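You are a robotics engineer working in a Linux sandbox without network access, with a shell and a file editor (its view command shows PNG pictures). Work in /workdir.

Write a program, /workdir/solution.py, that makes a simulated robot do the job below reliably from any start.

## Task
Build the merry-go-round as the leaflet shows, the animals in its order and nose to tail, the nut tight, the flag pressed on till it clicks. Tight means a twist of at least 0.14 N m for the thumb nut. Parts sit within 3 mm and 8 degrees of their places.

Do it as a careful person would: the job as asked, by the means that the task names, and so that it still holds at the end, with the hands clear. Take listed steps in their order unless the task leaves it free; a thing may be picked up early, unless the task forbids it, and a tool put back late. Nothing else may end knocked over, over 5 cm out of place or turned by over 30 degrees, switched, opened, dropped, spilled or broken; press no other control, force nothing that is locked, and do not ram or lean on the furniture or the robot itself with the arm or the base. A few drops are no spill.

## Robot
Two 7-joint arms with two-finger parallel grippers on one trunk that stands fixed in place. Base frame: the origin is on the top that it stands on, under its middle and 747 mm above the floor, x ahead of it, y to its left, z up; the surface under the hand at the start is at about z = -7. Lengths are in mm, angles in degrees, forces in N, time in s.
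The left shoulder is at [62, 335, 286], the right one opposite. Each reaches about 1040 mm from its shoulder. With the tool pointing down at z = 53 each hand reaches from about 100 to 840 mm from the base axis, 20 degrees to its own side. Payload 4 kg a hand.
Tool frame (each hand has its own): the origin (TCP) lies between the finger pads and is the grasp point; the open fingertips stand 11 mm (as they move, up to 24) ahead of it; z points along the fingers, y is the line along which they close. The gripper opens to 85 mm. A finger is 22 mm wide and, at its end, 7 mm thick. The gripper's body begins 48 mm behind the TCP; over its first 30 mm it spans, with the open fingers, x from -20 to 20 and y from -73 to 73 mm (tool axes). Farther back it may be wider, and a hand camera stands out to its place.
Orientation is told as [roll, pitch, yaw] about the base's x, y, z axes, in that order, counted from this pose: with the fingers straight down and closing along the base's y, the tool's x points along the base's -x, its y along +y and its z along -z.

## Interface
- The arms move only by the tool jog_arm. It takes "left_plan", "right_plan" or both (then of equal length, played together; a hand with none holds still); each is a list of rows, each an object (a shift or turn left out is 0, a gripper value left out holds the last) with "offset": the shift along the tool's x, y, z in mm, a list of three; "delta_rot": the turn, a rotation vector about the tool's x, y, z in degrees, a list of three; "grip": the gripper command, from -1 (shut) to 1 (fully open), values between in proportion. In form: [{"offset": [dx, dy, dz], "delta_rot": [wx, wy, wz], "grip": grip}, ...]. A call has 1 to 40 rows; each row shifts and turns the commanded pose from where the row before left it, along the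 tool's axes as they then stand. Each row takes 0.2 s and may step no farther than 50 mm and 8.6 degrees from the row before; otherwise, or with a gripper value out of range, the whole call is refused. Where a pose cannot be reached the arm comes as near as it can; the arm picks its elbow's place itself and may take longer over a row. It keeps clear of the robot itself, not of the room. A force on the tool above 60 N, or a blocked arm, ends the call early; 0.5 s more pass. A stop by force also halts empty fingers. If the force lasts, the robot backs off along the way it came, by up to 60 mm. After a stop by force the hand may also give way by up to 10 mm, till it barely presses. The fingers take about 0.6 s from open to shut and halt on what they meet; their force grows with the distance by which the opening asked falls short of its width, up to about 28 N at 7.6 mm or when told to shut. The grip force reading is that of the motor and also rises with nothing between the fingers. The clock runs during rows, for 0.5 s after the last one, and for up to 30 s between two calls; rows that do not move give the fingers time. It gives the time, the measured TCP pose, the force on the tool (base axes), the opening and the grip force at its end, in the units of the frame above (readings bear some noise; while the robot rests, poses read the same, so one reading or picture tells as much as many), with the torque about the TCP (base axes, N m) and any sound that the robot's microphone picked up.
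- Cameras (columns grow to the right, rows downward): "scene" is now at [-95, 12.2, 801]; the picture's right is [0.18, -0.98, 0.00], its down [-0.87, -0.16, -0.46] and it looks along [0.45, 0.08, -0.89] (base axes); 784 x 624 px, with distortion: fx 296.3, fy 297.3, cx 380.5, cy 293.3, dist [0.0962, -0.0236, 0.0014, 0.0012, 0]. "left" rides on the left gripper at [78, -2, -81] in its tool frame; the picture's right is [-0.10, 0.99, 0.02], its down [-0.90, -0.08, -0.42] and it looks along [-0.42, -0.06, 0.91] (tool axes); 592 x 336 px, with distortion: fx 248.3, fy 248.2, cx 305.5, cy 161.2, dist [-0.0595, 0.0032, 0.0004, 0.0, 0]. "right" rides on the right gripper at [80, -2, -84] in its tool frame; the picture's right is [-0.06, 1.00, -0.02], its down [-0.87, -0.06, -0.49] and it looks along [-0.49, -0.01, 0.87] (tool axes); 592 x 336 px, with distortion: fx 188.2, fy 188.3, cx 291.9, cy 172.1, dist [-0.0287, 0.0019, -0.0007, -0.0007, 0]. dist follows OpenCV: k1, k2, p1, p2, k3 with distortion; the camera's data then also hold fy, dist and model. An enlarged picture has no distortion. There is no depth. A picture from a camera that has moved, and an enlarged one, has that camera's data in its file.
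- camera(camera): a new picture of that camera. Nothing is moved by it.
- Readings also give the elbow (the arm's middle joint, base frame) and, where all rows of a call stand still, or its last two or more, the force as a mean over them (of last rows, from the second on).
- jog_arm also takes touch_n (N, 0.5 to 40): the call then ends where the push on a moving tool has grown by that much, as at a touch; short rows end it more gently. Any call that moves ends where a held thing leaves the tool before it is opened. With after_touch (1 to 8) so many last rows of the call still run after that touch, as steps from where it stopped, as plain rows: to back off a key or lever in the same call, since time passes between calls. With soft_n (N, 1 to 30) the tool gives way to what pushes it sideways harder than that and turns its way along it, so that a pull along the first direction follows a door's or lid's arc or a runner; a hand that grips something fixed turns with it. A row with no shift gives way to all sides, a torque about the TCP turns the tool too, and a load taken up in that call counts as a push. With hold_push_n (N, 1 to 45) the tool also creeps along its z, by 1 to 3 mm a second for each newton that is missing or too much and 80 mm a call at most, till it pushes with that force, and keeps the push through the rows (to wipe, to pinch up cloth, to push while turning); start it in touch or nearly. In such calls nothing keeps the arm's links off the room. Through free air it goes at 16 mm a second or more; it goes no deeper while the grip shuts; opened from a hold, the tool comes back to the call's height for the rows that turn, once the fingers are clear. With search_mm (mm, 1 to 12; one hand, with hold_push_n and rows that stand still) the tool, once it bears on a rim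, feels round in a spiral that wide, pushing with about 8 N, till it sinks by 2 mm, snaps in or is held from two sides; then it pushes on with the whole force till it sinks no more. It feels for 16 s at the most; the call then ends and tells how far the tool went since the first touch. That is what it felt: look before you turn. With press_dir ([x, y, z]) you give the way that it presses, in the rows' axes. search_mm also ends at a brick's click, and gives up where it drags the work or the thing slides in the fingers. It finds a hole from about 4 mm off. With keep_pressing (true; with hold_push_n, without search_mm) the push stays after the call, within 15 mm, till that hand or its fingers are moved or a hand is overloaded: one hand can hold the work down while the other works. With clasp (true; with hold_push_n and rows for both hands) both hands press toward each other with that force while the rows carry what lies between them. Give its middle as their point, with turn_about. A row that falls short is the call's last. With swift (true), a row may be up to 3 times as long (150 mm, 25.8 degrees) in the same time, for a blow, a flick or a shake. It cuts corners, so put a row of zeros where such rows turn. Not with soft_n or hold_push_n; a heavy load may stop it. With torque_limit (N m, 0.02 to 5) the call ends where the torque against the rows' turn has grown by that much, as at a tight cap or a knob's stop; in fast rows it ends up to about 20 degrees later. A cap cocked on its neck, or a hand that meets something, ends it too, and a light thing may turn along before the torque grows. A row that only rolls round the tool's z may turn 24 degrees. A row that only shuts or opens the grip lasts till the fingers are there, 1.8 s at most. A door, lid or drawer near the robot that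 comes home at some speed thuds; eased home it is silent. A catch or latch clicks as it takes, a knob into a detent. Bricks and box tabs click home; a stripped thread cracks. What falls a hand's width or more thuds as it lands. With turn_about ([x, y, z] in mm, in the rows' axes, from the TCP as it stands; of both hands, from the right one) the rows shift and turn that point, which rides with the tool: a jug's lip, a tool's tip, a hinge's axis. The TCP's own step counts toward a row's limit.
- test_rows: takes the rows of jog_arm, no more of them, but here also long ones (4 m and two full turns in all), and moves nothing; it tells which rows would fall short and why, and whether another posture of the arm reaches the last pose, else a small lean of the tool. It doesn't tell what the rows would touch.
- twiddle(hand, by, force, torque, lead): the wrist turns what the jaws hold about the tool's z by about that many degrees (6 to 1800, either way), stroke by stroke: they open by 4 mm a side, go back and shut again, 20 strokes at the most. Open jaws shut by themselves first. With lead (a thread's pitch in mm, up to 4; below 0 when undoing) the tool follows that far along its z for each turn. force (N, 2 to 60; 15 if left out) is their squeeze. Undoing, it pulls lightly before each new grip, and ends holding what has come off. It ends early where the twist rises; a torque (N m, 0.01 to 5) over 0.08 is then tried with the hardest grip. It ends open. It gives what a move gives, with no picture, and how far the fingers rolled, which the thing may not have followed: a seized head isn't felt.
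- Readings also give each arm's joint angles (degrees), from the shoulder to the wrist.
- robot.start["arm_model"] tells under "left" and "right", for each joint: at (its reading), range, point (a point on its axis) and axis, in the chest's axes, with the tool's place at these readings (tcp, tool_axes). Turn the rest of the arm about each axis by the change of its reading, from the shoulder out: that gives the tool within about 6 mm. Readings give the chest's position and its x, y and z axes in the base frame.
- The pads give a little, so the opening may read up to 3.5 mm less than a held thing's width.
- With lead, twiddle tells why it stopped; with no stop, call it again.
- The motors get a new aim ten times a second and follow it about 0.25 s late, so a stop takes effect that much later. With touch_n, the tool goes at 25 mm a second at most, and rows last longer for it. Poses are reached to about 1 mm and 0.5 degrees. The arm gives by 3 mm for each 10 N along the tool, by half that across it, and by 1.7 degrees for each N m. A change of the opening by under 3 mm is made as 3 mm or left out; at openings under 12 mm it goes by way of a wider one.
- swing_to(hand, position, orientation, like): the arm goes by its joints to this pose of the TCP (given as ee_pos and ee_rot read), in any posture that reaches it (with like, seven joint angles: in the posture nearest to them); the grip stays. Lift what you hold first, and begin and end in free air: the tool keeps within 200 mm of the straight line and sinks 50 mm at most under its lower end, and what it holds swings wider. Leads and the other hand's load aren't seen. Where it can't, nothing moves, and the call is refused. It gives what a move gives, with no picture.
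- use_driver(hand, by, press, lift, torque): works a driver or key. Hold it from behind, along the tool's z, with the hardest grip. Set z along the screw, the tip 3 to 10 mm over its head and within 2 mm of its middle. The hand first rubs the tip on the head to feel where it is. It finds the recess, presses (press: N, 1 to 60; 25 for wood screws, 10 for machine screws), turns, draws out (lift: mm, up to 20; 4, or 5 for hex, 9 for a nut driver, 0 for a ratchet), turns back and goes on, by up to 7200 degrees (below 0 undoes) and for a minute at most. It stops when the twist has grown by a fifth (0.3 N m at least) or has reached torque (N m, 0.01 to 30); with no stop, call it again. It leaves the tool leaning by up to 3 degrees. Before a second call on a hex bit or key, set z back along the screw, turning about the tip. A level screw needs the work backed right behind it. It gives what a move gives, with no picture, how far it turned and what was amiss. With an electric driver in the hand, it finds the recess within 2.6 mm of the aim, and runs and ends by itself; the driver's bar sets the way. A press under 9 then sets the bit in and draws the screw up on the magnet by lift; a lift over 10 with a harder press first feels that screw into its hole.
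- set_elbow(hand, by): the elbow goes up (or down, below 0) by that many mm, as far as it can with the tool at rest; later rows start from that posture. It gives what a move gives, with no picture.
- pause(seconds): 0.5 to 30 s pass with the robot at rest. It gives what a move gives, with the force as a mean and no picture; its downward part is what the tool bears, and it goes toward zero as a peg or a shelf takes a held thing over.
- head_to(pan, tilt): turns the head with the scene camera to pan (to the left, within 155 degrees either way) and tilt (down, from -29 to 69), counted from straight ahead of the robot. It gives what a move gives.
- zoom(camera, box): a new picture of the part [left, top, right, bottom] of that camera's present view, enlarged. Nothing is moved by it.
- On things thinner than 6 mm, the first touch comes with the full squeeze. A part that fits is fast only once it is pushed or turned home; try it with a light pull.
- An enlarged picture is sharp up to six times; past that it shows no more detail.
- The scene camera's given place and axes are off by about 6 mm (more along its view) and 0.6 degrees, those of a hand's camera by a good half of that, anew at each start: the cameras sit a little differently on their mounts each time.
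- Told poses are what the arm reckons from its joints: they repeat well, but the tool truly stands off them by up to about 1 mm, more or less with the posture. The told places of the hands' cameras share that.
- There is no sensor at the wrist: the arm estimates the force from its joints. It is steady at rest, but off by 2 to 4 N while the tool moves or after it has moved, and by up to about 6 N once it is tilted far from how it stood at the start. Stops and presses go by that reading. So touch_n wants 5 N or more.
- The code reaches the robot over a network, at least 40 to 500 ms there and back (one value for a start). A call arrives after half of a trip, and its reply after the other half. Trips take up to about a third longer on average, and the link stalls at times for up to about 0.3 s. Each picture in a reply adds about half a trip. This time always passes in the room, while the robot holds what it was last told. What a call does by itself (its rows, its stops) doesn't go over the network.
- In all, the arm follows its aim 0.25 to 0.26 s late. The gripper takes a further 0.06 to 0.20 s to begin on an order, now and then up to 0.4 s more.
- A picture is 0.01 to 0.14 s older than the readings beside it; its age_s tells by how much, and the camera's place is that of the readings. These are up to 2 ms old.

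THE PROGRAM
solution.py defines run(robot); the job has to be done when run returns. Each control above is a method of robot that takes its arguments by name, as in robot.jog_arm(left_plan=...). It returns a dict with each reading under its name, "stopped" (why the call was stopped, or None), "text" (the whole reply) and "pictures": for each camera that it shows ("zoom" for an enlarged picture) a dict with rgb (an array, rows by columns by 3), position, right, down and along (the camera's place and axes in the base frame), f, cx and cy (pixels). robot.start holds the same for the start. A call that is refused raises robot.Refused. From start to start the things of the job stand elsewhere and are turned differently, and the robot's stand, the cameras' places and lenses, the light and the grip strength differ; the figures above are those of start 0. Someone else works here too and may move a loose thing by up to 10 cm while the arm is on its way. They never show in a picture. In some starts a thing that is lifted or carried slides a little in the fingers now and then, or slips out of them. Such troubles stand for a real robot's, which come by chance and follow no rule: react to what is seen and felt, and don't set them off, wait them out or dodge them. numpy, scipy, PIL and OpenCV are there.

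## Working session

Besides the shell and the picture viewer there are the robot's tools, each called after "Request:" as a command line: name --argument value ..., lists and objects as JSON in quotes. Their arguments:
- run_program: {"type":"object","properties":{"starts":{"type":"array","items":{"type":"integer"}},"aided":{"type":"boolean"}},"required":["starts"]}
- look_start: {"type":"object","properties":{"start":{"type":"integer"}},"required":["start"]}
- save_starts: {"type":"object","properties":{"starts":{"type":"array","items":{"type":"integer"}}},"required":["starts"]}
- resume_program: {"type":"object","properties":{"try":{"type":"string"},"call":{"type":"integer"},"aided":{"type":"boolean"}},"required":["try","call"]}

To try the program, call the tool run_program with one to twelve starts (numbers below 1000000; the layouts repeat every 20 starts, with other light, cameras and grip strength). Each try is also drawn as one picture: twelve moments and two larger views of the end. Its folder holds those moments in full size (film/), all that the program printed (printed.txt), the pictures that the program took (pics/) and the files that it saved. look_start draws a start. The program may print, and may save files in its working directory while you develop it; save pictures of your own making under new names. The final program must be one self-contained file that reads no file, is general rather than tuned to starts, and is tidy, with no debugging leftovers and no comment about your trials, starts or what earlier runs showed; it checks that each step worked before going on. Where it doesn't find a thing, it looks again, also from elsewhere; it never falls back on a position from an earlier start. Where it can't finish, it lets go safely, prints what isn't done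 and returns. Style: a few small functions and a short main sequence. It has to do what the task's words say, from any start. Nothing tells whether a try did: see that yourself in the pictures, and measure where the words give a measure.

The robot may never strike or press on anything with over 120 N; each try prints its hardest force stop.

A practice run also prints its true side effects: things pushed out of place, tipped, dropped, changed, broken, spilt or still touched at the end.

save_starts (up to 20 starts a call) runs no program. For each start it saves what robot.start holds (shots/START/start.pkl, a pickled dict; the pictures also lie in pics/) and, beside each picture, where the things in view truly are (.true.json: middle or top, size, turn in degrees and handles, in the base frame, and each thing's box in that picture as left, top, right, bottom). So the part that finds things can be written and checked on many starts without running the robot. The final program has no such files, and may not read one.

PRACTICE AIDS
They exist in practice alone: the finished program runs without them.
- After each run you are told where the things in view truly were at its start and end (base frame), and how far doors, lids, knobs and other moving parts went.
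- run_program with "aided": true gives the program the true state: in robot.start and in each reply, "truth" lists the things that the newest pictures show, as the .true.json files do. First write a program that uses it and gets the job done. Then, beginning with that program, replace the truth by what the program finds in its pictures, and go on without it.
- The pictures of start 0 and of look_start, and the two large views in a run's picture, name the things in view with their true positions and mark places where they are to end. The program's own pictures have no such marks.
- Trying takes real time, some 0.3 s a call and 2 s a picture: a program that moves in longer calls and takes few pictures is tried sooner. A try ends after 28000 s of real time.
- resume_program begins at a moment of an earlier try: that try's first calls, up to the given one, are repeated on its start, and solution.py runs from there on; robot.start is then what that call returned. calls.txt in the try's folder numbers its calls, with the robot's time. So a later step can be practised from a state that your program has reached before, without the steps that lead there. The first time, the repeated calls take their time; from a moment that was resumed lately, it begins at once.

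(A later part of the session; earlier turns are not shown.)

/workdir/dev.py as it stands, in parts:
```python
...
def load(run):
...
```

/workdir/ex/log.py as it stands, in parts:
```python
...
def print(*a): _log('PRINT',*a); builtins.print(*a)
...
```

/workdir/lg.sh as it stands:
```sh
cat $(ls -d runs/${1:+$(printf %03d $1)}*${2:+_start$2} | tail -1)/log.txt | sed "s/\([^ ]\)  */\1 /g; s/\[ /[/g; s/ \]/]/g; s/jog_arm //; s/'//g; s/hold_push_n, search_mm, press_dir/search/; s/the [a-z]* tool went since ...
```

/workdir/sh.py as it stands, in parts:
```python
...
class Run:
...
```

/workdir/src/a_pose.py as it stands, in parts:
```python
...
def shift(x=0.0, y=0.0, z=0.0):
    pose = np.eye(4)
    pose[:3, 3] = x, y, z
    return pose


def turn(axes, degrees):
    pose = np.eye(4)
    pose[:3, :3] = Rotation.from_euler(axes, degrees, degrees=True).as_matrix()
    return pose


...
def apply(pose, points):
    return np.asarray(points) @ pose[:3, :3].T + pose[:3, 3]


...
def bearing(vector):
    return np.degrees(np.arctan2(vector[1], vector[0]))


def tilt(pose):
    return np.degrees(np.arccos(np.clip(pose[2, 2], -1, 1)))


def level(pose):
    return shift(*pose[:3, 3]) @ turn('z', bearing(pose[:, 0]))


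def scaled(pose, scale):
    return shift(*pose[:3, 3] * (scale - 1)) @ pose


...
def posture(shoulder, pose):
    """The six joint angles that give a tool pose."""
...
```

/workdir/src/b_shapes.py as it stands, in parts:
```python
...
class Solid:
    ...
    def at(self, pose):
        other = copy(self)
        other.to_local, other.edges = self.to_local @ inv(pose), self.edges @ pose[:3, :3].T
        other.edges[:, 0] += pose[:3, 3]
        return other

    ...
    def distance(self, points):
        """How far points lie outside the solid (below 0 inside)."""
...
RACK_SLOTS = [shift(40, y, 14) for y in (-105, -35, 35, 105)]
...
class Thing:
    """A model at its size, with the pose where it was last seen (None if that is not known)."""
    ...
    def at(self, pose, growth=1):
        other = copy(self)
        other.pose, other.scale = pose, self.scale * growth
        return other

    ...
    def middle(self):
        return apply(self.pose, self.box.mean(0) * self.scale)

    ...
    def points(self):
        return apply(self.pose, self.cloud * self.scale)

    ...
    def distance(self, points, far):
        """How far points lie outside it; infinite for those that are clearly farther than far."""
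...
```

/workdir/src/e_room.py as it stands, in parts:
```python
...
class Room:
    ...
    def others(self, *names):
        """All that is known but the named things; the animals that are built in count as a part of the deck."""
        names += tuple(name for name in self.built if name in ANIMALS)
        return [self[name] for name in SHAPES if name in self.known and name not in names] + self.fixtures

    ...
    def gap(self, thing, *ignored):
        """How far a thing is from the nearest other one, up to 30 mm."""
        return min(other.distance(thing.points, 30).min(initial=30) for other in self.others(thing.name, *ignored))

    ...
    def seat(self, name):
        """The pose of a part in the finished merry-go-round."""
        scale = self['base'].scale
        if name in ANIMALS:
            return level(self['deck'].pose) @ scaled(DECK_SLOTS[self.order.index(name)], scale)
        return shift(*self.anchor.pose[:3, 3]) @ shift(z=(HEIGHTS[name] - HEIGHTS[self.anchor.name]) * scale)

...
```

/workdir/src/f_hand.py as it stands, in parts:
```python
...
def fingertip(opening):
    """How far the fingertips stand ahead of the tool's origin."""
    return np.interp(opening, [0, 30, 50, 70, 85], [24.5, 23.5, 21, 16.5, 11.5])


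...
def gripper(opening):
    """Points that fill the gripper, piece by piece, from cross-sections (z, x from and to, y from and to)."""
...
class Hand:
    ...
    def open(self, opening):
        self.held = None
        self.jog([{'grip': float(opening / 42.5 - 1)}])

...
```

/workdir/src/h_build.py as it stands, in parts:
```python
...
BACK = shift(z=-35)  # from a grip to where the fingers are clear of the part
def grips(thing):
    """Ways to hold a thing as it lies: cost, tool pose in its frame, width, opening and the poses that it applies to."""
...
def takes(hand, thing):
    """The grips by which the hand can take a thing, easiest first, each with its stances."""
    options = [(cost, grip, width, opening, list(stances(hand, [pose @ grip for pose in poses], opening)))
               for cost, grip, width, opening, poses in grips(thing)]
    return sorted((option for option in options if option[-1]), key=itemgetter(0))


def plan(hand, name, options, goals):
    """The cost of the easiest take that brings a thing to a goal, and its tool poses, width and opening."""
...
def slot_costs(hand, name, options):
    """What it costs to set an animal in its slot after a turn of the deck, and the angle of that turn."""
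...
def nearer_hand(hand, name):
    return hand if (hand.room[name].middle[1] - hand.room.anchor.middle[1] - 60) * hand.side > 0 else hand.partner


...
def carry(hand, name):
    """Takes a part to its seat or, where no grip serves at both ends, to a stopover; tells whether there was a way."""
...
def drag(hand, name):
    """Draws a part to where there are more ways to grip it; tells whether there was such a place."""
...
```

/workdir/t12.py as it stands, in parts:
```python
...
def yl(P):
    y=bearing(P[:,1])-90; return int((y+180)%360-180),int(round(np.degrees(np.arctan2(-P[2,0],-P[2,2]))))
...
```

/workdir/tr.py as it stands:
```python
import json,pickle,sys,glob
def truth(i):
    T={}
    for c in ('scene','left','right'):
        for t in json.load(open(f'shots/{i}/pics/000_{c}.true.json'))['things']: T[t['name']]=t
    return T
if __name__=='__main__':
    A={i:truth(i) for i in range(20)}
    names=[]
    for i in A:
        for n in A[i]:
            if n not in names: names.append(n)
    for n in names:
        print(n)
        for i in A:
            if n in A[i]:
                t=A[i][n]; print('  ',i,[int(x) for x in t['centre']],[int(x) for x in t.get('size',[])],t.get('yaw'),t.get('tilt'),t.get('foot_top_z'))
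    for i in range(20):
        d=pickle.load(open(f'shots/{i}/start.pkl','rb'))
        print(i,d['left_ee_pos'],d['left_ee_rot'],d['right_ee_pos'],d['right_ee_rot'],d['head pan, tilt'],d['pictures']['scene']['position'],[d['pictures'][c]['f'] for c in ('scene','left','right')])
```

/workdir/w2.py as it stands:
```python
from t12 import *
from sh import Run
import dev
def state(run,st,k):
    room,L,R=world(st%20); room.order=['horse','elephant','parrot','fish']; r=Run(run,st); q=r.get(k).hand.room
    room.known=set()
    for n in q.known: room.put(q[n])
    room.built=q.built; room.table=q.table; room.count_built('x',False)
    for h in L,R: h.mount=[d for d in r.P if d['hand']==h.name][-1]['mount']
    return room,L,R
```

```bash
cd /workdir && cat > t48.py <<'E'
from w2 import *
run,st,k=map(int,sys.argv[1:4]); n=sys.argv[4]
room,L,R=state(run,st,k); room.sides=(min(-460,room['base'].middle[1]-620),max(460,room['base'].middle[1]+560))
th=room[n]
def why(h,poses,opening):
    own=np.concatenate(gripper(round(opening))); need=.8+(fingertip(opening)-own[:,2])/22
    pts=np.array([apply(p,own) for p in poses]); o=''
    for t in room.others(n):
        g=t.distance(pts,25)-need
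        if g.min()<0: o+=f'{t.name[:4]}{g.min():.1f} '
    g=pts[...,2]-room.table-need
    if g.min()<0: o+=f'table{g.min():.1f} '
    return o
def jl(h,P):
    o=''
    for p in P@BACK,P,shift(z=max(60,260-P[2,3]))@P:
        q=posture(h.shoulder,p); bad=(q<h.limits[0])|(q>h.limits[1]); o+=''.join(f'q{i+1}={q[i]:.0f}' for i in np.nonzero(bad)[0])+','
    return o.strip(',')
if __name__=='__main__':
  rack=level(room['rack'].pose); slots=[rack@scaled(s,th.scale)@turn('z',y) for s,y in product(RACK_SLOTS,(0,180))]; slots=[s for s in slots if room.gap(th.at(s),'rack')>5]
  print([(s[:2,3].round(),round(bearing(s[:,0]))) for s in slots])
  for cost,grip,w,op,poses in grips(th):
    P=room.seat(n)@grip
    if poses and op-w<10 and not why(R,[P,P@scaled(BACK,.4),P@BACK],op)+why(R,[P],w):
        print(yl(grip),grip[0,3].round(),' | '.join(why(R,[s@grip,s@grip@BACK],op)+jl(R,s@grip) for s in slots))
E
python t48.py 41 39 92 elephant | cut -c1-200
```

```text
[(array([ 320., -474.]), -8), (array([ 320., -474.]), 172), (array([ 347., -279.]), -8), (array([ 347., -279.]), 172)]
(0, -50) -2.0  | arm-7.6 q3=163q4=125,q3=163q4=134,q3=152q4=74 | leaf-15.2  | arm-23.2 q3=163q4=-126,q3=163q4=-136,q3=153q4=-74
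(0, -56) 1.0 q5=113 | arm-7.6 q3=163q4=119,q3=163q4=125,q3=156q4=79 | leaf-16.0 q5=113 | arm-23.2 q1=88q3=163q4=-119,q3=163q4=-126,q3=158q4=-80
(-180, 50) -2.0  | arm-7.5 q3=163q4=125,q3=163q4=134,q3=152q4=74 | leaf-15.4  | arm-23.1 q3=163q4=-126,q3=163q4=-136,q3=153q4=-74
(0, -50) 4.0  | arm-7.5 q3=163q4=123,q3=163q4=133,q3=152 | leaf-16.0  | arm-23.1 q3=163q4=-124,q3=163q4=-134,q3=153q4=-72
(0, -56) 6.0 q5=114 | arm-7.5 q3=163q4=118,q3=163q4=124,q3=157q4=77 | leaf-15.8 q5=113 | colu-0.7 arm-23.0 q1=91q3=163q4=-118,q3=163q4=-125,q3=158q4=-77
(-180, 50) 4.0  | arm-7.5 q3=163q4=123,q3=163q4=133,q3=152 | leaf-16.8  | arm-23.1 q3=163q4=-124,q3=163q4=-134,q3=153q4=-72
(0, -29) 14.0  | q3=162q4=141,q3=161q4=152 |  | arm-10.4 q3=163q4=-146,q3=163q4=-156
(0, -36) 17.0  | arm-7.5 q3=163q4=134,q3=163q4=146,q3=142 | leaf-14.7  | arm-23.0 q3=163q4=-136,q3=163q4=-149,q3=143
(0, -43) 20.0  | arm-7.5 q3=163q4=125,q3=163q4=138,q3=147 | leaf-15.4  | arm-23.1 q3=163q4=-126,q3=163q4=-140,q3=148
(0, -50) 23.0  | arm-7.5 q3=163q4=118,q3=163q4=129,q3=152 | leaf-15.4  | colu-3.7 arm-23.1 q1=88q3=163q4=-119,q3=163q4=-130,q3=154
(0, -56) 25.0 q5=116 | arm-7.1 q1=-115q3=163q4=114,q3=163q4=122,q3=157 | leaf-15.1 q5=116 | colu-5.7 arm-22.6 q1=102q3=163q4=-115,q3=163q4=-122,q3=158
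(-180, 29) 14.0  | arm-1.3 q3=162q4=141,q3=161q4=152 | leaf-6.0  | arm-15.0 q3=163q4=-146,q3=163q4=-156
(-180, 36) 17.0  | arm-7.6 q3=163q4=134,q3=163q4=146,q3=142 | leaf-14.5  | arm-23.2 q3=163q4=-136,q3=163q4=-149,q3=143
(-180, 43) 20.0  | arm-7.6 q3=163q4=125,q3=163q4=138,q3=147 | leaf-15.2  | arm-23.2 q3=163q4=-126,q3=163q4=-140,q3=148
(-180, 50) 23.0  | arm-7.5 q3=163q4=118,q3=163q4=129,q3=152 | leaf-14.9  | colu-3.7 arm-23.1 q1=88q3=163q4=-119,q3=163q4=-130,q3=154
(0, -22) 17.0  | q3=155q4=132,q3=156q4=151 |  | q3=157q4=-140,q3=157q4=-156
(0, -29) 20.0  | arm-0.3 q3=162q4=141,q3=162q4=152 |  | arm-13.8 q3=163q4=-144,q3=163q4=-155
(0, -36) 23.0  | arm-7.5 q3=163q4=132,q3=163q4=145,q3=142 | leaf-15.2  | arm-23.1 q3=163q4=-133,q3=163q4=-147,q3=143
(0, -43) 26.0  | arm-7.6 q3=163q4=123,q3=163q4=136,q3=147 | leaf-14.2  | arm-23.2 q3=163q4=-124,q3=163q4=-138,q3=149
(0, -50) 28.0  | arm-7.5 q3=163q4=117,q3=163q4=127,q3=152 | leaf-15.1  | colu-4.8 arm-23.1 q1=92q3=163q4=-117,q3=163q4=-129,q3=154
(0, -56) 31.0 q5=117 | arm-6.9 q1=-118q3=163q4=113,q3=163q4=121,q3=157 | leaf-15.3 q5=117 | colu-5.1 arm-22.5 q1=105q3=163q4=-114,q1=88q3=163q4=-122,q1=88q3=158
(-180, 22) 17.0  | q3=155q4=132,q3=156q4=151 | leaf-7.7  | q3=157q4=-140,q3=157q4=-156
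(-180, 29) 20.0  | arm-3.5 q3=162q4=141,q3=162q4=152 | leaf-9.0  | arm-17.8 q3=163q4=-144,q3=163q4=-155
(-180, 36) 23.0  | arm-7.4 q3=163q4=132,q3=163q4=145,q3=142 | leaf-15.6  | arm-23.0 q3=163q4=-133,q3=163q4=-147,q3=143
(-180, 43) 26.0  | arm-7.5 q3=163q4=123,q3=163q4=136,q3=147 | leaf-13.7  | arm-23.2 q3=163q4=-124,q3=163q4=-138,q3=149
(-180, 50) 28.0  | arm-7.6 q3=163q4=117,q3=163q4=127,q3=152 | leaf-15.1  | colu-4.8 arm-23.2 q1=92q3=163q4=-117,q3=163q4=-129,q3=154
```

```bash
cd /workdir && cat > t49.py <<'E'
from t48 import *
rack=level(room['rack'].pose); slots=[rack@scaled(s,th.scale)@turn('z',y) for s,y in product(RACK_SLOTS,(0,180))]; slots=[s for s in slots if room.gap(th.at(s),'rack')>5]
o=takes(R,th)
for s in slots:
    on=takes(R,th.at(s)); print(plan(R,n,o,[s])[0],len(on),[(round(c,1),a) for c,a in slot_costs(R,n,on) if c<np.inf][:4],nearer_hand(R,'rack').name)
G=drag.__globals__; G['pick']=lambda h,n,p,*a:print('PICK',h.name,yl(p),a); G['place']=lambda h,holder,g,o:print('PLACE',holder,g[:3,3],tilt(g),bearing(g[:,2]))
G['stroke']=lambda h,P,n:print('STROKE',h.name,yl(P[0]),yl(P[-1]),posture(h.shoulder,P[-1])); G['locate']=lambda *a:print('locate')
print(carry(R,n))
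E
python t49.py 41 39 92 elephant | cut -c1-200; bash lg.sh 41 39 | sed -n '2,4p;44,56p' | cut -c1-160
```

```text
inf 120 [(np.float64(2.9), 0), (np.float64(2.8), -15), (np.float64(3.6), 15), (np.float64(2.8), -30)] right
2.197701091001821 120 [] right
inf 30 [(np.float64(5.1), 0), (np.float64(5.2), -15), (np.float64(5.7), 15), (np.float64(5.3), -30)] right
1.4724153584286293 30 [] right
False
106 read_leaflet [horse, elephant, parrot, fish]
116 note_tub [array([453., 117., 826., 465]), [604.0, 289.0, 44.0], [324.0, 248.0, 95.0]]
178 calibrate left s=0.937 table -3.1 [258.4 -72.3 72.4] y20 t0.0 err[0.4 -0.3 0.4] y-89 t0
471 glance deck True p75 0.89 d[-0 -0 0] y-89.2
484 #285 [touch_n] [281.4 -118.5 71.9] F [0.9 -0.6 2.3] w 9.2 : TOUCH
484 lower horse True (-178, 29) short -1.7
486 place deck
498 locate horse p77 0.74 [258.8 -118.6 54.7] y0 t0.0 err[-0.2 0.4 -0.3] y0 t0
498 glance deck True p78 0.90 d[-0.1 0.5 0] y-90.0
498 is_seated horse True [-0.2 0.3 0.8 0 0 0.5]
518 locate elephant p80 0.86 [344.6 -279.3 28] y172 t0.0 err[0.6 -0.3 -0] y172 t0
518 is_seated elephant False [-207.6 -41.5 -23.6 0 0 82]
518 drag elephant False (139, 15)
518 drag elephant False (-110, 30)
518 PRINT Trying again: the elephant cannot be taken as it lies.
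565 locate elephant p82 0.83 [344.6 -279.6 28] y172 t0.0 err[0.6 -0.6 -0] y172 t0
```

```bash
cd /workdir && cat > t49.py <<'E'
from t48 import *
rack=level(room['rack'].pose); slots=[rack@scaled(s,th.scale)@turn('z',y) for s,y in product(RACK_SLOTS,(0,180))]; slots=[s for s in slots if room.gap(th.at(s),'rack')>5]
for cost,grip,w,op,poses in grips(th):
    if poses and op-w<10 and abs(yl(grip)[1])<8: print(yl(grip),grip[0,3].round(),' | '.join(why(R,[s@grip,s@grip@BACK],op)+jl(R,s@grip) for s in slots))
E
python t49.py 41 39 92 elephant | cut -c1-200 | head -14; python - <<'E'
import pickle
s=pickle.load(open('/workdir/shots/0/start.pkl','rb'))
m=s['arm_model']['right']; print([j['range'] for j in (m['joints'] if 'joints' in m else [])] or m.keys())
E
```

```text
(0, 0) -15.0 q5=16 |  | q5=15 | 
(0, -7) -14.0  | q5=17,q5=9 |  | q5=16,q5=8
(0, 7) -16.0 q5=14,q3=142q5=6 |  | q3=142q5=14,q3=144q5=5 | 
(-180, 0) -15.0 q5=16 |  | q5=15 | 
(-180, -7) -16.0 q5=14,q3=142q5=6 |  | q3=142q5=14,q3=144q5=5 | 
(-180, 7) -14.0  | q5=17,q5=9 |  | q5=16,q5=8
(0, 0) -9.0 q5=17 |  | q5=16 | 
(0, -7) -9.0  | q5=16,q5=8 |  | q5=16,q5=7
(0, 7) -10.0 q5=15,q3=142q5=6 |  | q3=141q5=14,q3=143q5=5 | 
(-180, 0) -9.0 q5=17 |  | q5=16 | 
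(-180, -7) -10.0 q5=15,q3=142q5=6 |  | q3=141q5=14,q3=143q5=5 | 
(-180, 7) -9.0  | q5=16,q5=8 |  | q5=16,q5=7
(0, 0) 9.0  | q5=17 |  | q5=16
(0, -7) 10.0  | q5=15,q3=142q5=6 |  | q3=141q5=14,q3=143q5=5
dict_keys(['at', 'range', 'point', 'axis', 'slides', 'tcp', 'tool_axes'])
```

```bash
cd /workdir; bash lg.sh 41 34 | grep -A9 "pick eleph" | cut -c1-200; grep -B6 -A1 "^$(grep -m1 'left the tool' runs/041_start34/log.txt | sed 's/.*#\([0-9]*\).*/\1/') " runs/041_start34/joints.txt; echo; bash lg.sh 41 36 | sed -n '121,150p' | cut -c1-200
```

```text
624 pick elephant (1, -29) w9.6 [4 0.4 27.2]
626 #357 [] [344.7 -287.9 143.5] F [-0.4 0.5 -1] w 0.0 : the held thing left the tool
626 travel TROUBLE the elephant slipped out of the fingers
626 place TROUBLE the elephant slipped out of the fingers
626 PRINT Trying again: the elephant slipped out of the fingers.
701 locate elephant p103 0.78 [120.6 -298 15] y-179 t170.2 err[0.6 0 -0] y-179 t170
701 is_seated elephant False [-22.2 -332.5 4.2 23.3 -168.7 2]
701 drag elephant False (160, 30)
701 drag elephant False (-110, 30)
701 PRINT Trying again: the elephant cannot be taken as it lies.
350 617 r set 0 [ 363 -288   74] [ -4  42 -15 103   7  64 166] [ 341 -359  598]
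352 618 r jog 1 [ 361 -289   74] [ -5  42 -17 104   8  64 165] [ 341 -363  597]
353 619 r jog 1 [ 362 -287   73] [ -6  43 -18 103   8  64 165] [ 343 -369  595]
354 620 r jog 1 [ 362 -287   73] [ -7  43 -20 103  10  64 163] [ 342 -373  593]
355 622 r jog 9 [ 344 -288   43] [ -9  46 -23 107  14  58 159] [ 357 -388  578]
356 623 r jog 1 [ 344 -288   43] [ -9  46 -23 107  14  58 159] [ 357 -388  578]
357 626 r jog 9 [ 344 -287  143] [-13  35 -28 104  10  73 161] [ 293 -389  630]
358 627 r jog 1 [ 344 -287  143] [-13  35 -28 104  10  73 161] [ 293 -389  630]

1396 lower parrot True (-42, -29) short -7.8
1399 place deck
1454 locate parrot p155 0.84 [431.3 26.9 -4.1] y77 t90.9 err[-0.7 -1.1 0.9] y76 t90
1454 glance deck True p156 0.89 d[0.4 -0.4 0] y-132.2
1454 is_seated parrot False [-130.7 -17.3 -33.2 -81.5 47.7 -47]
1480 glance parrot True p157 0.87 d[-1.9 -0.2 -0.1] y76.6
1487 #689 [touch_n] [429.1 28.6 28.9] F [-0.6 -1.3 0.6] w 0.0 
1490 #690 [touch_n] [429.4 28.7 23.5] F [-0.4 -0.9 1.6] w 0.0 : TOUCH
1496 #691 [hold_push_n, press_dir] [428.9 128.1 23.6] F [1.6 -5.3 7.8] w 0.0 
1498 stroke parrot right (-40, 0) (-40, 0) 2
1498 drag parrot True (-40, 0)
1564 locate parrot p165 0.83 [431.4 127.3 -4.8] y77 t90.3 err[-0.6 0.3 0.2] y77 t90
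1564 glance deck True p166 0.78 d[1.4 1.4 -0] y-132.4
1564 is_seated parrot False [-62.8 -90 -34 -81.7 46.4 -47.8]
1618 glance parrot True p167 0.87 d[-1.7 -1.9 0.5] y77.2
1625 #741 [touch_n] [428.5 127.5 29.3] F [-0.2 -0.8 2.3] w 0.0 
1628 #742 [touch_n] [429 127.8 23.6] F [-0.1 -2.2 2.2] w 0.0 : TOUCH
1630 #743 [hold_push_n, press_dir] [415 153 23.4] F [0.6 -4.9 5.5] w 0.0 
1633 stroke parrot right (-20, 0) (-20, 0) 2
1633 drag parrot True (-20, 0)
1666 locate parrot p169 0.83 [419.9 148.7 -5.8] y78 t89.9 err[0.9 -0.3 -0.8] y78 t90
1666 glance deck True p170 0.88 d[0.9 0.4 -0] y-132.6
1666 is_seated parrot False [-38.8 -97.6 -35.1 -80.9 46.5 -46.3]
1707 glance parrot True p171 0.85 d[-0.6 -0.2 0.4] y78.0
1713 #770 [touch_n] [418.3 150.2 28.7] F [1.3 0.1 2.1] w 0.0 
1716 #771 [touch_n] [417.6 150.5 25.3] F [1.5 -0.5 2.3] w 0.0 : TOUCH
1718 #772 [hold_push_n, press_dir] [390.4 149.8 25.1] F [4.6 -1.2 6] w 0.0 
1721 stroke parrot left (20, -7) (20, -7) 2
1721 drag parrot True (20, -6)
1738 locate parrot p173 0.82 [392.6 148.3 -5.5] y78 t89.7 err[0.6 -0.7 -0.5] y78 t90
```

```bash
cd /workdir && bash lg.sh 41 37 | grep -A60 -m1 "locate flag" | grep "flag\|TOUCH" | cut -c1-150 | tail -40; python sh.py 3 41:34 101 102 41:36 155 165 176 177
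```

```text
547 locate flag p93 0.81 [324.6 -5.2 14.1] y33 t71.7 err[-0.4 -0.2 0.1] y34 t72
596 #327 [touch_n] [320.3 121.7 63.9] F [-1.9 0.8 3.3] w 0.0 : TOUCH
670 #373 [touch_n] [286 151.4 82.1] F [-0.2 -1 2.8] w 10.9 : TOUCH
760 #404 [touch_n] [250.7 35.6 66.1] F [-0.5 -0.9 3.4] w 0.0 : TOUCH
838 #450 [touch_n] [269.2 43.4 82.5] F [0.3 3.2 2] w 10.9 : TOUCH
926 #481 [touch_n] [298.1 45.8 65.4] F [0.1 0.7 2.5] w 0.0 : TOUCH
1032 #530 [touch_n] [296.9 142 83] F [-0.7 0.7 2.3] w 10.9 : TOUCH
```

View /workdir/v/a.png

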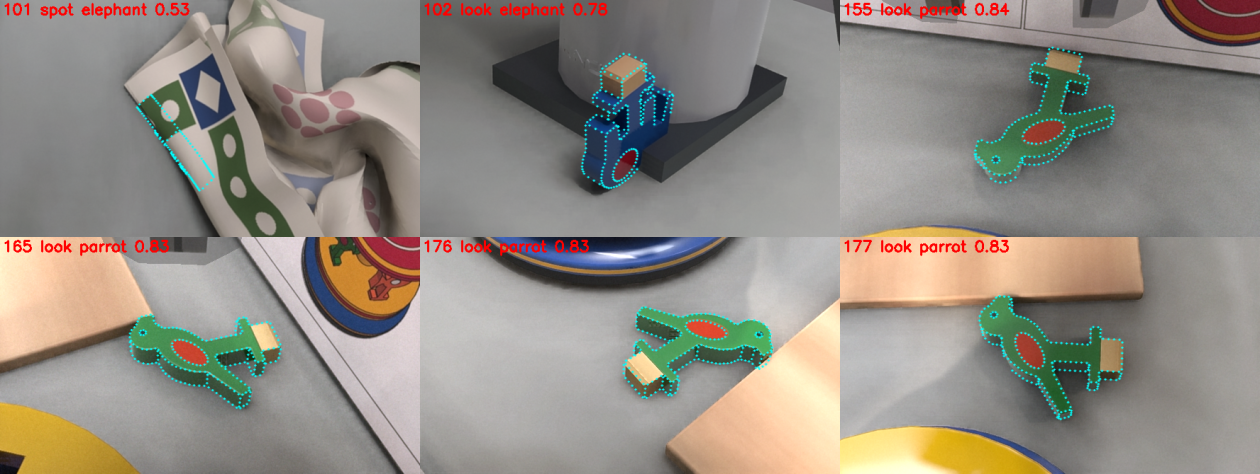

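```bash
cd /workdir && cat > t50.py <<'E'
from t48 import *
print(th.middle,room['leaflet'].points[:,0].min())
for h in R,L:
  o=takes(h,th); print(h.name,len(o),sorted({yl(p[2]) for x in o for p in x[-1]}))
for cost,grip,w,op,poses in grips(th):
    if poses and op-w<10:
        P=poses[0]@grip
        if yl(P)[1]%2==0: print(yl(P),why(R,[P,P@BACK],op)+jl(R,P))
E
python t50.py 41 36 157 parrot | cut -c1-200; python t50.py 41 36 167 parrot | cut -c1-200 | head -3;  bash lg.sh 41 37 | tac | grep -B200 -m1 "is_seated nut" | tac | grep "flag\|TOUCH" | cut -c1-150 | head -36
```

```text
[431.3   26.85  -4.13] 444.7229999216852
right 0 []
left 0 []
(167, -8) 
(167, 6) leaf-6.7 
(167, -30) base-10.1 deck-9.8 
(167, 28) leaf-15.9 
(167, -44) base-9.7 deck-10.2 q4=-74
(167, 42) leaf-16.6 q5=113
(-12, -6) 
(-12, 8) base-8.8 
(-12, -28) leaf-8.7 
(-12, 30) base-10.1 deck-9.8 
(-12, -42) leaf-16.7 q5=113
(-12, 44) base-9.9 coll-1.9 deck-10.6 q4=-74
[431.45 127.26  -4.8 ] 444.7229999216852
right 0 []
left 0 []
1603 locate flag p185 0.78 [324.6 -5.1 13.8] y33 t71.8 err[-0.4 -0.1 -0.2] y34 t72
1603 is_seated flag False [45.3 -90.7 -152.9 59.6 40.2 6.9]
1640 glance flag True p186 0.70 d[-0 0.2 -0.1] y33.3
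1648 #778 [touch_n] [332.6 -23.7 41.9] F [-2.4 0 1.7] w 0.0 : TOUCH
1652 stroke flag right (120, 0) (120, 0) 2
1652 drag flag True (120, 0)
1667 locate flag p188 0.76 [332.8 9.5 14.2] y37 t73.2 err[-0.2 -0.5 0.2] y37 t73
1667 is_seated flag False [52.5 -77.1 -151.9 51.3 52.3 -7.7]
1704 glance flag True p190 0.73 d[-0.5 -0 -0.2] y36.4
1717 stroke flag right (140, 0) (140, 0) 2
1717 drag flag True (139, 0)
1748 locate flag p197 0.69 [367.6 28.2 13.7] y37 t73.7 err[0.6 -0.8 0.7] y37 t74
1748 is_seated flag False [87.1 -58.5 -151.9 51.3 53 -7]
1778 glance flag True p198 0.75 d[-0.5 0.5 -0.8] y36.9
1783 #827 [touch_n] [359.3 29.2 39.4] F [-2.8 0.1 2.7] w 33.9 : TOUCH
1783 pick TROUBLE the fingers met something on their way to the flag
1783 PRINT Trying again: the fingers met something on their way to the flag.
1803 locate flag p200 0.71 [371.3 29.5 12.9] y41 t75.0 err[0.3 -0.5 0.9] y42 t75
1803 is_seated flag False [89.5 -59 -151.9 49.7 56.2 -2.5]
1830 glance flag True p201 0.73 d[-0.1 0.8 -0.7] y41.8
1835 #854 [touch_n] [362.4 29.3 40.2] F [0 -0.7 2.5] w 26.0 : TOUCH
1835 pick TROUBLE the fingers met something on their way to the flag
1835 PRINT Trying again: the fingers met something on their way to the flag.
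1854 locate flag p203 0.79 [373.5 30.2 12.5] y47 t75.9 err[0.5 -0.8 1.5] y47 t76
1854 is_seated flag False [90.7 -60.4 -151.8 47.5 59.2 2.2]
1867 glance flag True p204 0.82 d[-0.9 -0.5 -0.9] y46.8
1872 #872 [touch_n] [363 30.7 39.8] F [-1.5 -1.3 1] w 26.0 : TOUCH
1872 pick TROUBLE the fingers met something on their way to the flag
1872 PRINT Trying again: the fingers met something on their way to the flag.
1883 locate flag p206 0.80 [374.9 29.4 12.5] y50 t75.8 err[-0.1 -0.6 1.5] y50 t76
1883 is_seated flag False [91.5 -62.5 -151.8 45.6 60.5 5]
1918 glance flag True p207 0.75 d[-0.4 1 -0.9] y50.1
1923 #896 [touch_n] [361.1 32.9 40.2] F [-3.2 -0.7 0.9] w 26.0 : TOUCH
1923 pick TROUBLE the fingers met something on their way to the flag
1923 PRINT Trying again: the fingers met something on their way to the flag.
1979 locate flag p220 0.79 [377.2 32 11.2] y60 t79.0 err[0.2 -1 1.2] y60 t78
```

```bash
cd /workdir && sed -i 's/room.others(n)/room.others(*SELF)/; s/^th=room\[n\]/th=room[n]; SELF=[]/' t48.py && sed -i 's/op-w<10:/True:/; s/print(yl(P),why/print(yl(P),round(op),why/; s/yl(P)\[1\]%2==0/abs(yl(P)[1])<9/' t50.py && python t50.py 41 36 157 parrot | cut -c1-200; sed -n '/^SHAPES/,$p' src/b_shapes.py; grep -n "def animal" -A14 src/b_shapes.py
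```

```text
[431.3   26.85  -4.13] 444.7229999216852
right 0 []
left 0 []
(167, -1) 32 parr-5.1 
(167, -1) 24 parr-5.5 
(167, -8) 32 parr-5.6 
(167, -8) 24 parr-5.2 
(167, 6) 32 parr-4.7 leaf-6.6 
(167, 6) 24 parr-5.5 leaf-6.7 
(-12, 1) 32 base-5.8 parr-5.1 
(-12, 1) 24 base-5.9 parr-5.5 
(-12, -6) 32 parr-4.7 
(-12, -6) 24 parr-5.5 
(-12, 8) 32 base-8.8 parr-5.6 
(-12, 8) 24 base-8.8 parr-5.2 
SHAPES = {
    'base': [Solid(pairs(0, 0, 77.6, 0, 77.6, 15.2, 77.2, 16, 76.2, 16.8, 68, 20, 4, 20, 4, 140, 3, 142,
                         3, 158.5, 1.5, 161, 0, 161))],
    'collar': ring(13, 10, 4.5),
    'deck': [Solid(pairs(4.4, 0, 71.9, 0, 71.9, 10, 15, 10, 15, 28, 4.4, 28))]
            + [block(15, 11, 9, slot) for slot in DECK_SLOTS],
    'column': ring(11, 44, 4.5, [6, 9, 20, 23, 34, 37]),
    'roof': [Solid(np.r_[4.4, 75, np.interp([75, 72, 66, 48, 45, 28, 24, 15], [15, 75], [15 + 20j, 75 + 4j]),
                         15 + 32j, 4.4 + 32j])],
    'nut': ring(14, 13, 4.3),
    'flag': [Solid(pairs(3, 0, 9, 0, 9, 15, 1.8, 18.5, 1.8, 46, 0, 46, 0, 13, 3, 13)),
             Solid(pairs(1, 30, 21, 38, 1, 46), 2)],
    'horse': animal((-3, 30.4, 6, 4), (17, 43.3), 4, 20.3, 9.2, 22, 17.8, 11.1, 21.6, 12.8, 13.2, 25.6,
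                    17.5, 38.7, 24, 36, 25.5, 39.9, 16.6, 48.2, 14.8, 48.2, 13, 52, 12, 47.5, 6.4, 34.4,
                    -3, 35.6, -10, 34.6, -15, 31.7, -24.6, 28.7, -23.6, 22.6, -17.2, 26.6, -16.8, 24.6,
                    -21.5, 12.5, -18, 10.7, -10, 21.3, -4, 20.2),
    'elephant': animal((-6.1, 34.6, 7.9, 7), (16.9, 38.4), 4, 20, 5, 20, 5.8, 10, 12.8, 10, 12.9, 26.8,
                       18.6, 28.2, 22, 16.8, 25.7, 17.6, 22.8, 36, 21.6, 41, 17.8, 45.4, 13, 47, 8.5, 45.6,
                       4.3, 42.2, -3.5, 44, -11, 42.7, -16, 40, -19.6, 35.8, -20.8, 31, -19.6, 26.3,
                       -17.8, 23.6, -16.8, 10.2, -9.9, 10.2, -9, 19, -4, 18),
    'parrot': animal((0, 28.3, 8.9, 4.5, 35), (15, 44.3), 4, 21, 7.5, 23.3, 11.5, 26.6, 14.2, 30.8,
                     15.2, 35.6, 19, 38.5, 23.7, 37.9, 23.7, 43.7, 19.3, 46.3, 17, 49.2, 13, 50.3, 9, 49.1,
                     6, 45.6, 5.5, 40.4, 0, 39.3, -5, 36.3, -9.3, 30, -11.3, 24.1, -25.4, 15, -23.7, 10.2,
                     -9, 18.3, -4, 19),
    'fish': animal((2, 30.2, 6.9, 4.1, -15), (17, 33.2), 4, 20.6, 12, 21.5, 18.3, 23.8, 22.4, 27.4,
                   23.9, 31.5, 22.4, 35.8, 18.3, 39.3, 12, 41.6, 8, 42.2, -2.9, 49.4, -3.9, 41, -8.4, 39.3,
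                   -13.4, 34.4, -24.7, 43.4, -22, 32, -24.7, 20.3, -13.4, 29, -12.4, 27.4, -8.4, 24, -4, 22.3),
    'rack': [block(150, 280, 14, shift(z=14))],
    'leaflet': [Solid(rectangle(-210, 210, 0, 297), 2, [rectangle(-200, 200, 10, 266), oval(121, 48, 32, 32)]).at(SHEET)],
}
ANIMALS = ('elephant', 'parrot', 'fish', 'horse')
RINGS = ('collar', 'column', 'nut')

# How things may lie: their tilt, and their spin round their own upright.
FALLEN = {name: [(90, 0)] for name in RINGS}
FALLEN['flag'] = [(96, 76), (96, 128), (96, 180), (96, -128), (96, -76), (73, 80), (73, -80)]
FALLEN.update({name: [(90, 90), (90, -90), *product(tips, [0])] for name, tips in zip(ANIMALS, (
    (54, 98, -79, -169), (72, -48, -133), (69, 154, -58, -90), (56, 81, -56, -78, -148)))})

# The patch of colour that gives a thing away: its hue (None for white), its radius and its place.
PATCHES = {
    'base': (223, 70, (0, 0, 18)), 'collar': (46, 12, (0, 0, 7)), 'deck': (46, 65, (0, 0, 10)),
    'column': (130, 12, (0, 0, 33)), 'roof': (358, 65, (0, 0, 12)), 'nut': (268, 13, (0, 0, 8)),
    'flag': (332, 10, (0, 0, 9)), 'horse': (None, 12, (0, 0, 30)), 'elephant': (226, 13, (0, 0, 30)),
    'parrot': (128, 13, (0, 0, 30)), 'fish': (22, 13, (0, 0, 30)), 'rack': (36, 80, (0, 0, 14)),
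    'leaflet': (355, 35, apply(SHEET, (121, 0, 48))),
}


class Thing:
    """A model at its size, with the pose where it was last seen (None if that is not known)."""

    def __init__(self, name, scale=1.0, pose=None, solids=None):
        self.name, self.scale, self.pose = name, scale, pose
        self.solids = solids or SHAPES[name]
        self.edges = np.concatenate([solid.edges for solid in self.solids])
        self.box = np.array([self.edges[:, 0].min(0), self.edges[:, 0].max(0)])
        self.cloud = self.edges[::len(self.edges) // 400 + 1, 0]
        if name in ('base', 'deck'):  # their striped rims show edges that the models do not have
            self.edges = self.edges[self.edges[:, 0, 2] > 9]
        bend = (unit(self.edges[:, 2]) * unit(self.edges[:, 3])).sum(1)
        self.marked = (bend < 0.8) | (bend > 0.9999)

    def at(self, pose, growth=1):
        other = copy(self)
        other.pose, other.scale = pose, self.scale * growth
        return other

    def turned(self, rotation):
        return self.at(shift(*self.middle) @ rotation @ shift(*-self.middle) @ self.pose)

    def centred(self, point):
        return self.at(shift(*(point - self.middle)) @ self.pose)

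    @property
    def middle(self):
        return apply(self.pose, self.box.mean(0) * self.scale)

    @property
    def size(self):
        return np.ptp(self.box, axis=0) * self.scale

    @property
    def points(self):
        return apply(self.pose, self.cloud * self.scale)

    def alike(self):
        """All the poses in which it takes up the same room."""
        if self.name in (*ANIMALS, 'rack', 'leaflet') or self.solids != SHAPES[self.name]:
            return [self.pose]
        if self.name == 'deck':
            return [self.pose @ turn('z', yaw) for yaw in range(0, 360, 90)]
        ends = [self.pose]
        if self.name in RINGS:
            ends.append(self.pose @ shift(z=self.size[2]) @ turn('x', 180))
        return [shift(*end[:3, 3]) @ turn('ZYZ', [bearing(end[:, 2]), tilt(end), spin])
                for end, spin in product(ends, range(0, 360, 20)) if tilt(end) < 135]

    def attitudes(self):
        """The poses in which it may stand or lie on a level top, at one heading."""
        fallen = [turn('YZ', angles) for angles in FALLEN.get(self.name, ())]
        return [np.eye(4)] + [shift(z=-self.at(way).points[:, 2].min()) @ way for way in fallen]

    def resting_ways(self):
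        """Its attitudes at all the headings that look different."""
        yaws = {'deck': range(0, 360, 4), 'rack': range(-40, 41, 4), 'leaflet': range(-32, 33, 4)}.get(self.name, range(0, 360, 12))
        return [turn('z', yaw) @ way for way in self.attitudes()
                for yaw in ([0] if self.name in ('base', 'roof', *RINGS) and tilt(way) < 1 else yaws)]

    def distance(self, points, far):
        """How far points lie outside it; infinite for those that are clearly farther than far."""
        local = apply(inv(self.pose), points) / self.scale
        near = ((local > self.box[0] - far) & (local < self.box[1] + far)).all(-1)
        gap = np.full(near.shape, np.inf)
        if near.any():
            gap[near] = np.min([solid.distance(local[near]) for solid in self.solids], axis=0) * self.scale
        return gap

    def visible_edges(self, eye, others=(), most=2000):
        """Points and directions of at most so many edges that show from a place, in the model's own frame."""
        sight = unit(apply(inv(self.pose), eye) / self.scale - self.edges[:, 0])
        facing = (self.edges[:, 2:] * sight[:, None]).sum(2)
        shown = np.flatnonzero(np.where(self.marked, facing.max(1) > 0.12, facing.prod(1) < 0))
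        shown = shown[np.linspace(0, len(shown) - 1, min(most, len(shown)), dtype=int)]
        edges, sight = self.edges[shown], sight[shown]
        steps = 1 + np.arange(14)[:, None] ** 1.7
        rays = apply(self.pose, (edges[:, :1] + sight[:, None] * steps) * self.scale)
        free = np.all([thing.distance(rays, 0).min(1) > -0.1 for thing in (self, *others)], axis=0)
        return edges[free, 0], edges[free, 1]

87:def animal(saddle, eye, *body):
88-    foot = pairs(-4, 4, -12, 4, -12, 0, -7, 0, -7, -9, 7, -9, 7, 0, 12, 0, 12, 4, 4, 4)
89-    return [Solid(np.r_[foot, pairs(*body)], 10, [oval(*saddle), oval(*eye, 1.5, 1.5)[::2]])]
90-
91-
92-def slab(outline, height):
93-    """An outline in the x-y plane, drawn out downwards."""
94-    return Solid(outline, height).at(shift(z=-height / 2) @ turn('x', -90))
95-
96-
97-def block(length, width, height, top):
98-    return slab(rectangle(-length / 2, length / 2, -width / 2, width / 2), height).at(top)
99-
100-
101-SHEET = shift(z=9) @ turn('xz', [-31, -90])  # the leaflet leans back
```

```bash
cd /workdir; bash lg.sh 41 32 | grep -B7 -A5 "stopped on its way" | grep -v "TROUBLE" | cut -c1-230 | head -40; grep "note_tub\|calibrate r" runs/041_start32/log.txt | cut -c1-150
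```

```text
367 glance collar True p60 0.97 d[-0.2 0.3 -0.1] y129.6
372 #184 [touch_n] [418.5 -115 37.6] F [-0.7 1.4 0.2] w 34.5 
373 pick collar (100, -29) w27.6 [-7.2 -0.4 21.5]
377 glance rack True p61 0.96 d[0.5 -0.2 0] y1.2
384 check_hold p62 own0.93 both0.85>0.85/2/10 fix0.80[-0 -0 0.1] d[0.4 -0.1 -0.6 -0.6 -0.7 0] [345.7 -283.8 47] y121 t0.9 err[-0.3 0.2 -0] y-3 t0
384 glance rack True p65 0.00 d[0 0 0] y1.2
390 #202 [] [345 -279.3 67.3] F [-1.3 -0.9 -1.5] w 27.6 stops so far: 1, the hardest at 63 N : the force on the tool passed its limit at 63 N (the readings are from after the stop)
390 PRINT Trying again: the right hand was stopped on its way.
402 #208 [touch_n] [418.2 -115.9 37.9] F [-0.1 0.3 0.3] w 27.6 stops so far: 1, the hardest at 63 N : TOUCH
402 lower collar True (100, -30) short -0.3
414 locate collar p69 0.93 [418.7 -120.2 15.3] y25 t0.0 err[-0.3 -0.2 0.3] y5 t0
414 is_seated collar False [138.7 -191.3 -5.9 0 0 0]
431 locate flag p71 0.77 [430.6 -67.5 9.6] y-100 t73.3 err[-0.4 -0.5 0.6] y-100 t73
--
513 glance collar True p76 0.97 d[0.2 0.1 0.2] y25.5
518 #256 [touch_n] [418.3 -116.5 38] F [-1 -0.3 0] w 35.6 stops so far: 1, the hardest at 63 N
519 pick collar (100, -29) w27.6 [-7.7 0.1 21.5]
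523 glance rack True p77 0.96 d[1.5 -0.4 0] y1.5
530 check_hold p78 own0.94 both0.86>0.87/2/10 fix0.83[0.1 -0.1 0.1] d[0.4 -0 -0.3 0.7 -0.3 0] [348.3 -283.4 46.9] y17 t0.8 err[0.3 0.6 -0.1] y-3 t1
530 glance rack True p81 0.00 d[0 0 0] y1.5
536 #274 [] [345.9 -280.4 67.2] F [0.2 0.6 -0.4] w 27.6 stops so far: 2, the hardest at 65 N : the force on the tool passed its limit at 65 N (the readings are from after the stop)
536 PRINT Trying again: the right hand was stopped on its way.
550 #281 [touch_n] [417.4 -117 37.7] F [-0.8 0.2 -0.2] w 27.6 stops so far: 2, the hardest at 65 N : TOUCH
550 lower collar True (100, -30) short -0.7
572 locate collar p85 0.90 [418.4 -121.2 15.9] y66 t0.0 err[-0.6 -0.2 0.9] y5 t0
572 is_seated collar False [138.5 -192.4 -5.3 0 0 0]
588 locate flag p87 0.71 [430.8 -67.8 10] y-100 t72.5 err[-0.2 0.2 0] y-99 t73
93 calibrate right s=1.073 table -4.7 [279.9  70.8  81.8] y20 t0.0 err[-0.1 -0.2  0.8] y-86 t0
107 note_tub [array([447., 321., 798., 657.]), [581.0, 488.0, 41.0], [318.0, 238.0, 92.0]]
```

```bash
cd /workdir && awk '$1>=193 && $1<=203' runs/041_start32/joints.txt; python sh.py 3 41:32 62 64 65; python - <<'E'
from sh import *
from t12 import yl
r=Run(41,32); d=r.P[65]; print(yl(d['tool']),d['tool'][:3,3],{n:(Thing(n,*v).middle.round(),round(tilt(v[1]))) for n,v in d['things'].items() if v[1] is not None})
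E
```

```text
194 383 l jog 1 [390 371 311] [ -6  19  27  92 -25  96 -32] [198 351 682]
198 386 r jog 1 [ 345 -278   69] [  49   35   18  125   23   39 -142] [ 224 -147  627]
199 386 r jog 1 [ 346 -279   69] [  48   35   18  124   23   40 -141] [ 226 -148  626]
200 387 r jog 1 [ 345 -279   69] [  49   35   18  125   23   39 -142] [ 225 -147  627]
201 388 r jog 1 [ 345 -279   69] [  49   35   18  125   23   39 -142] [ 225 -145  625]
202 389 r jog 2 [ 345 -279   67] [  50   36   19  125   23   39 -142] [ 224 -142  625]
203 391 r jog 5 [ 344 -279  127] [  51   26   19  123   22   50 -138] [ 185 -185  660]
(91, -29) [ 345.3 -279.8   69.8] {'base': (array([280.,  71.,  81.]), 0), 'collar': (array([ 419., -119.,   15.]), 0), 'deck': (array([392., 245.,  10.]), 142), 'column': (array([ 303., -134.,   33.]), 0), 'roof': (array([340., 266.,  18.]), 0), 'nut': (array([ 366., -358.,    2.]), 0), 'flag': (array([431., -67.,  10.]), 73), 'horse': (array([ 392., -224.,   35.]), 0), 'elephant': (array([387., -74.,  31.]), 0), 'parrot': (array([ 396., -297.,   32.]), 5), 'fish': (array([ 391., -149.,   32.]), 0), 'rack': (array([ 350., -187.,    2.]), 0), 'leaflet': (array([552.,  77., 131.]), 1)}
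```

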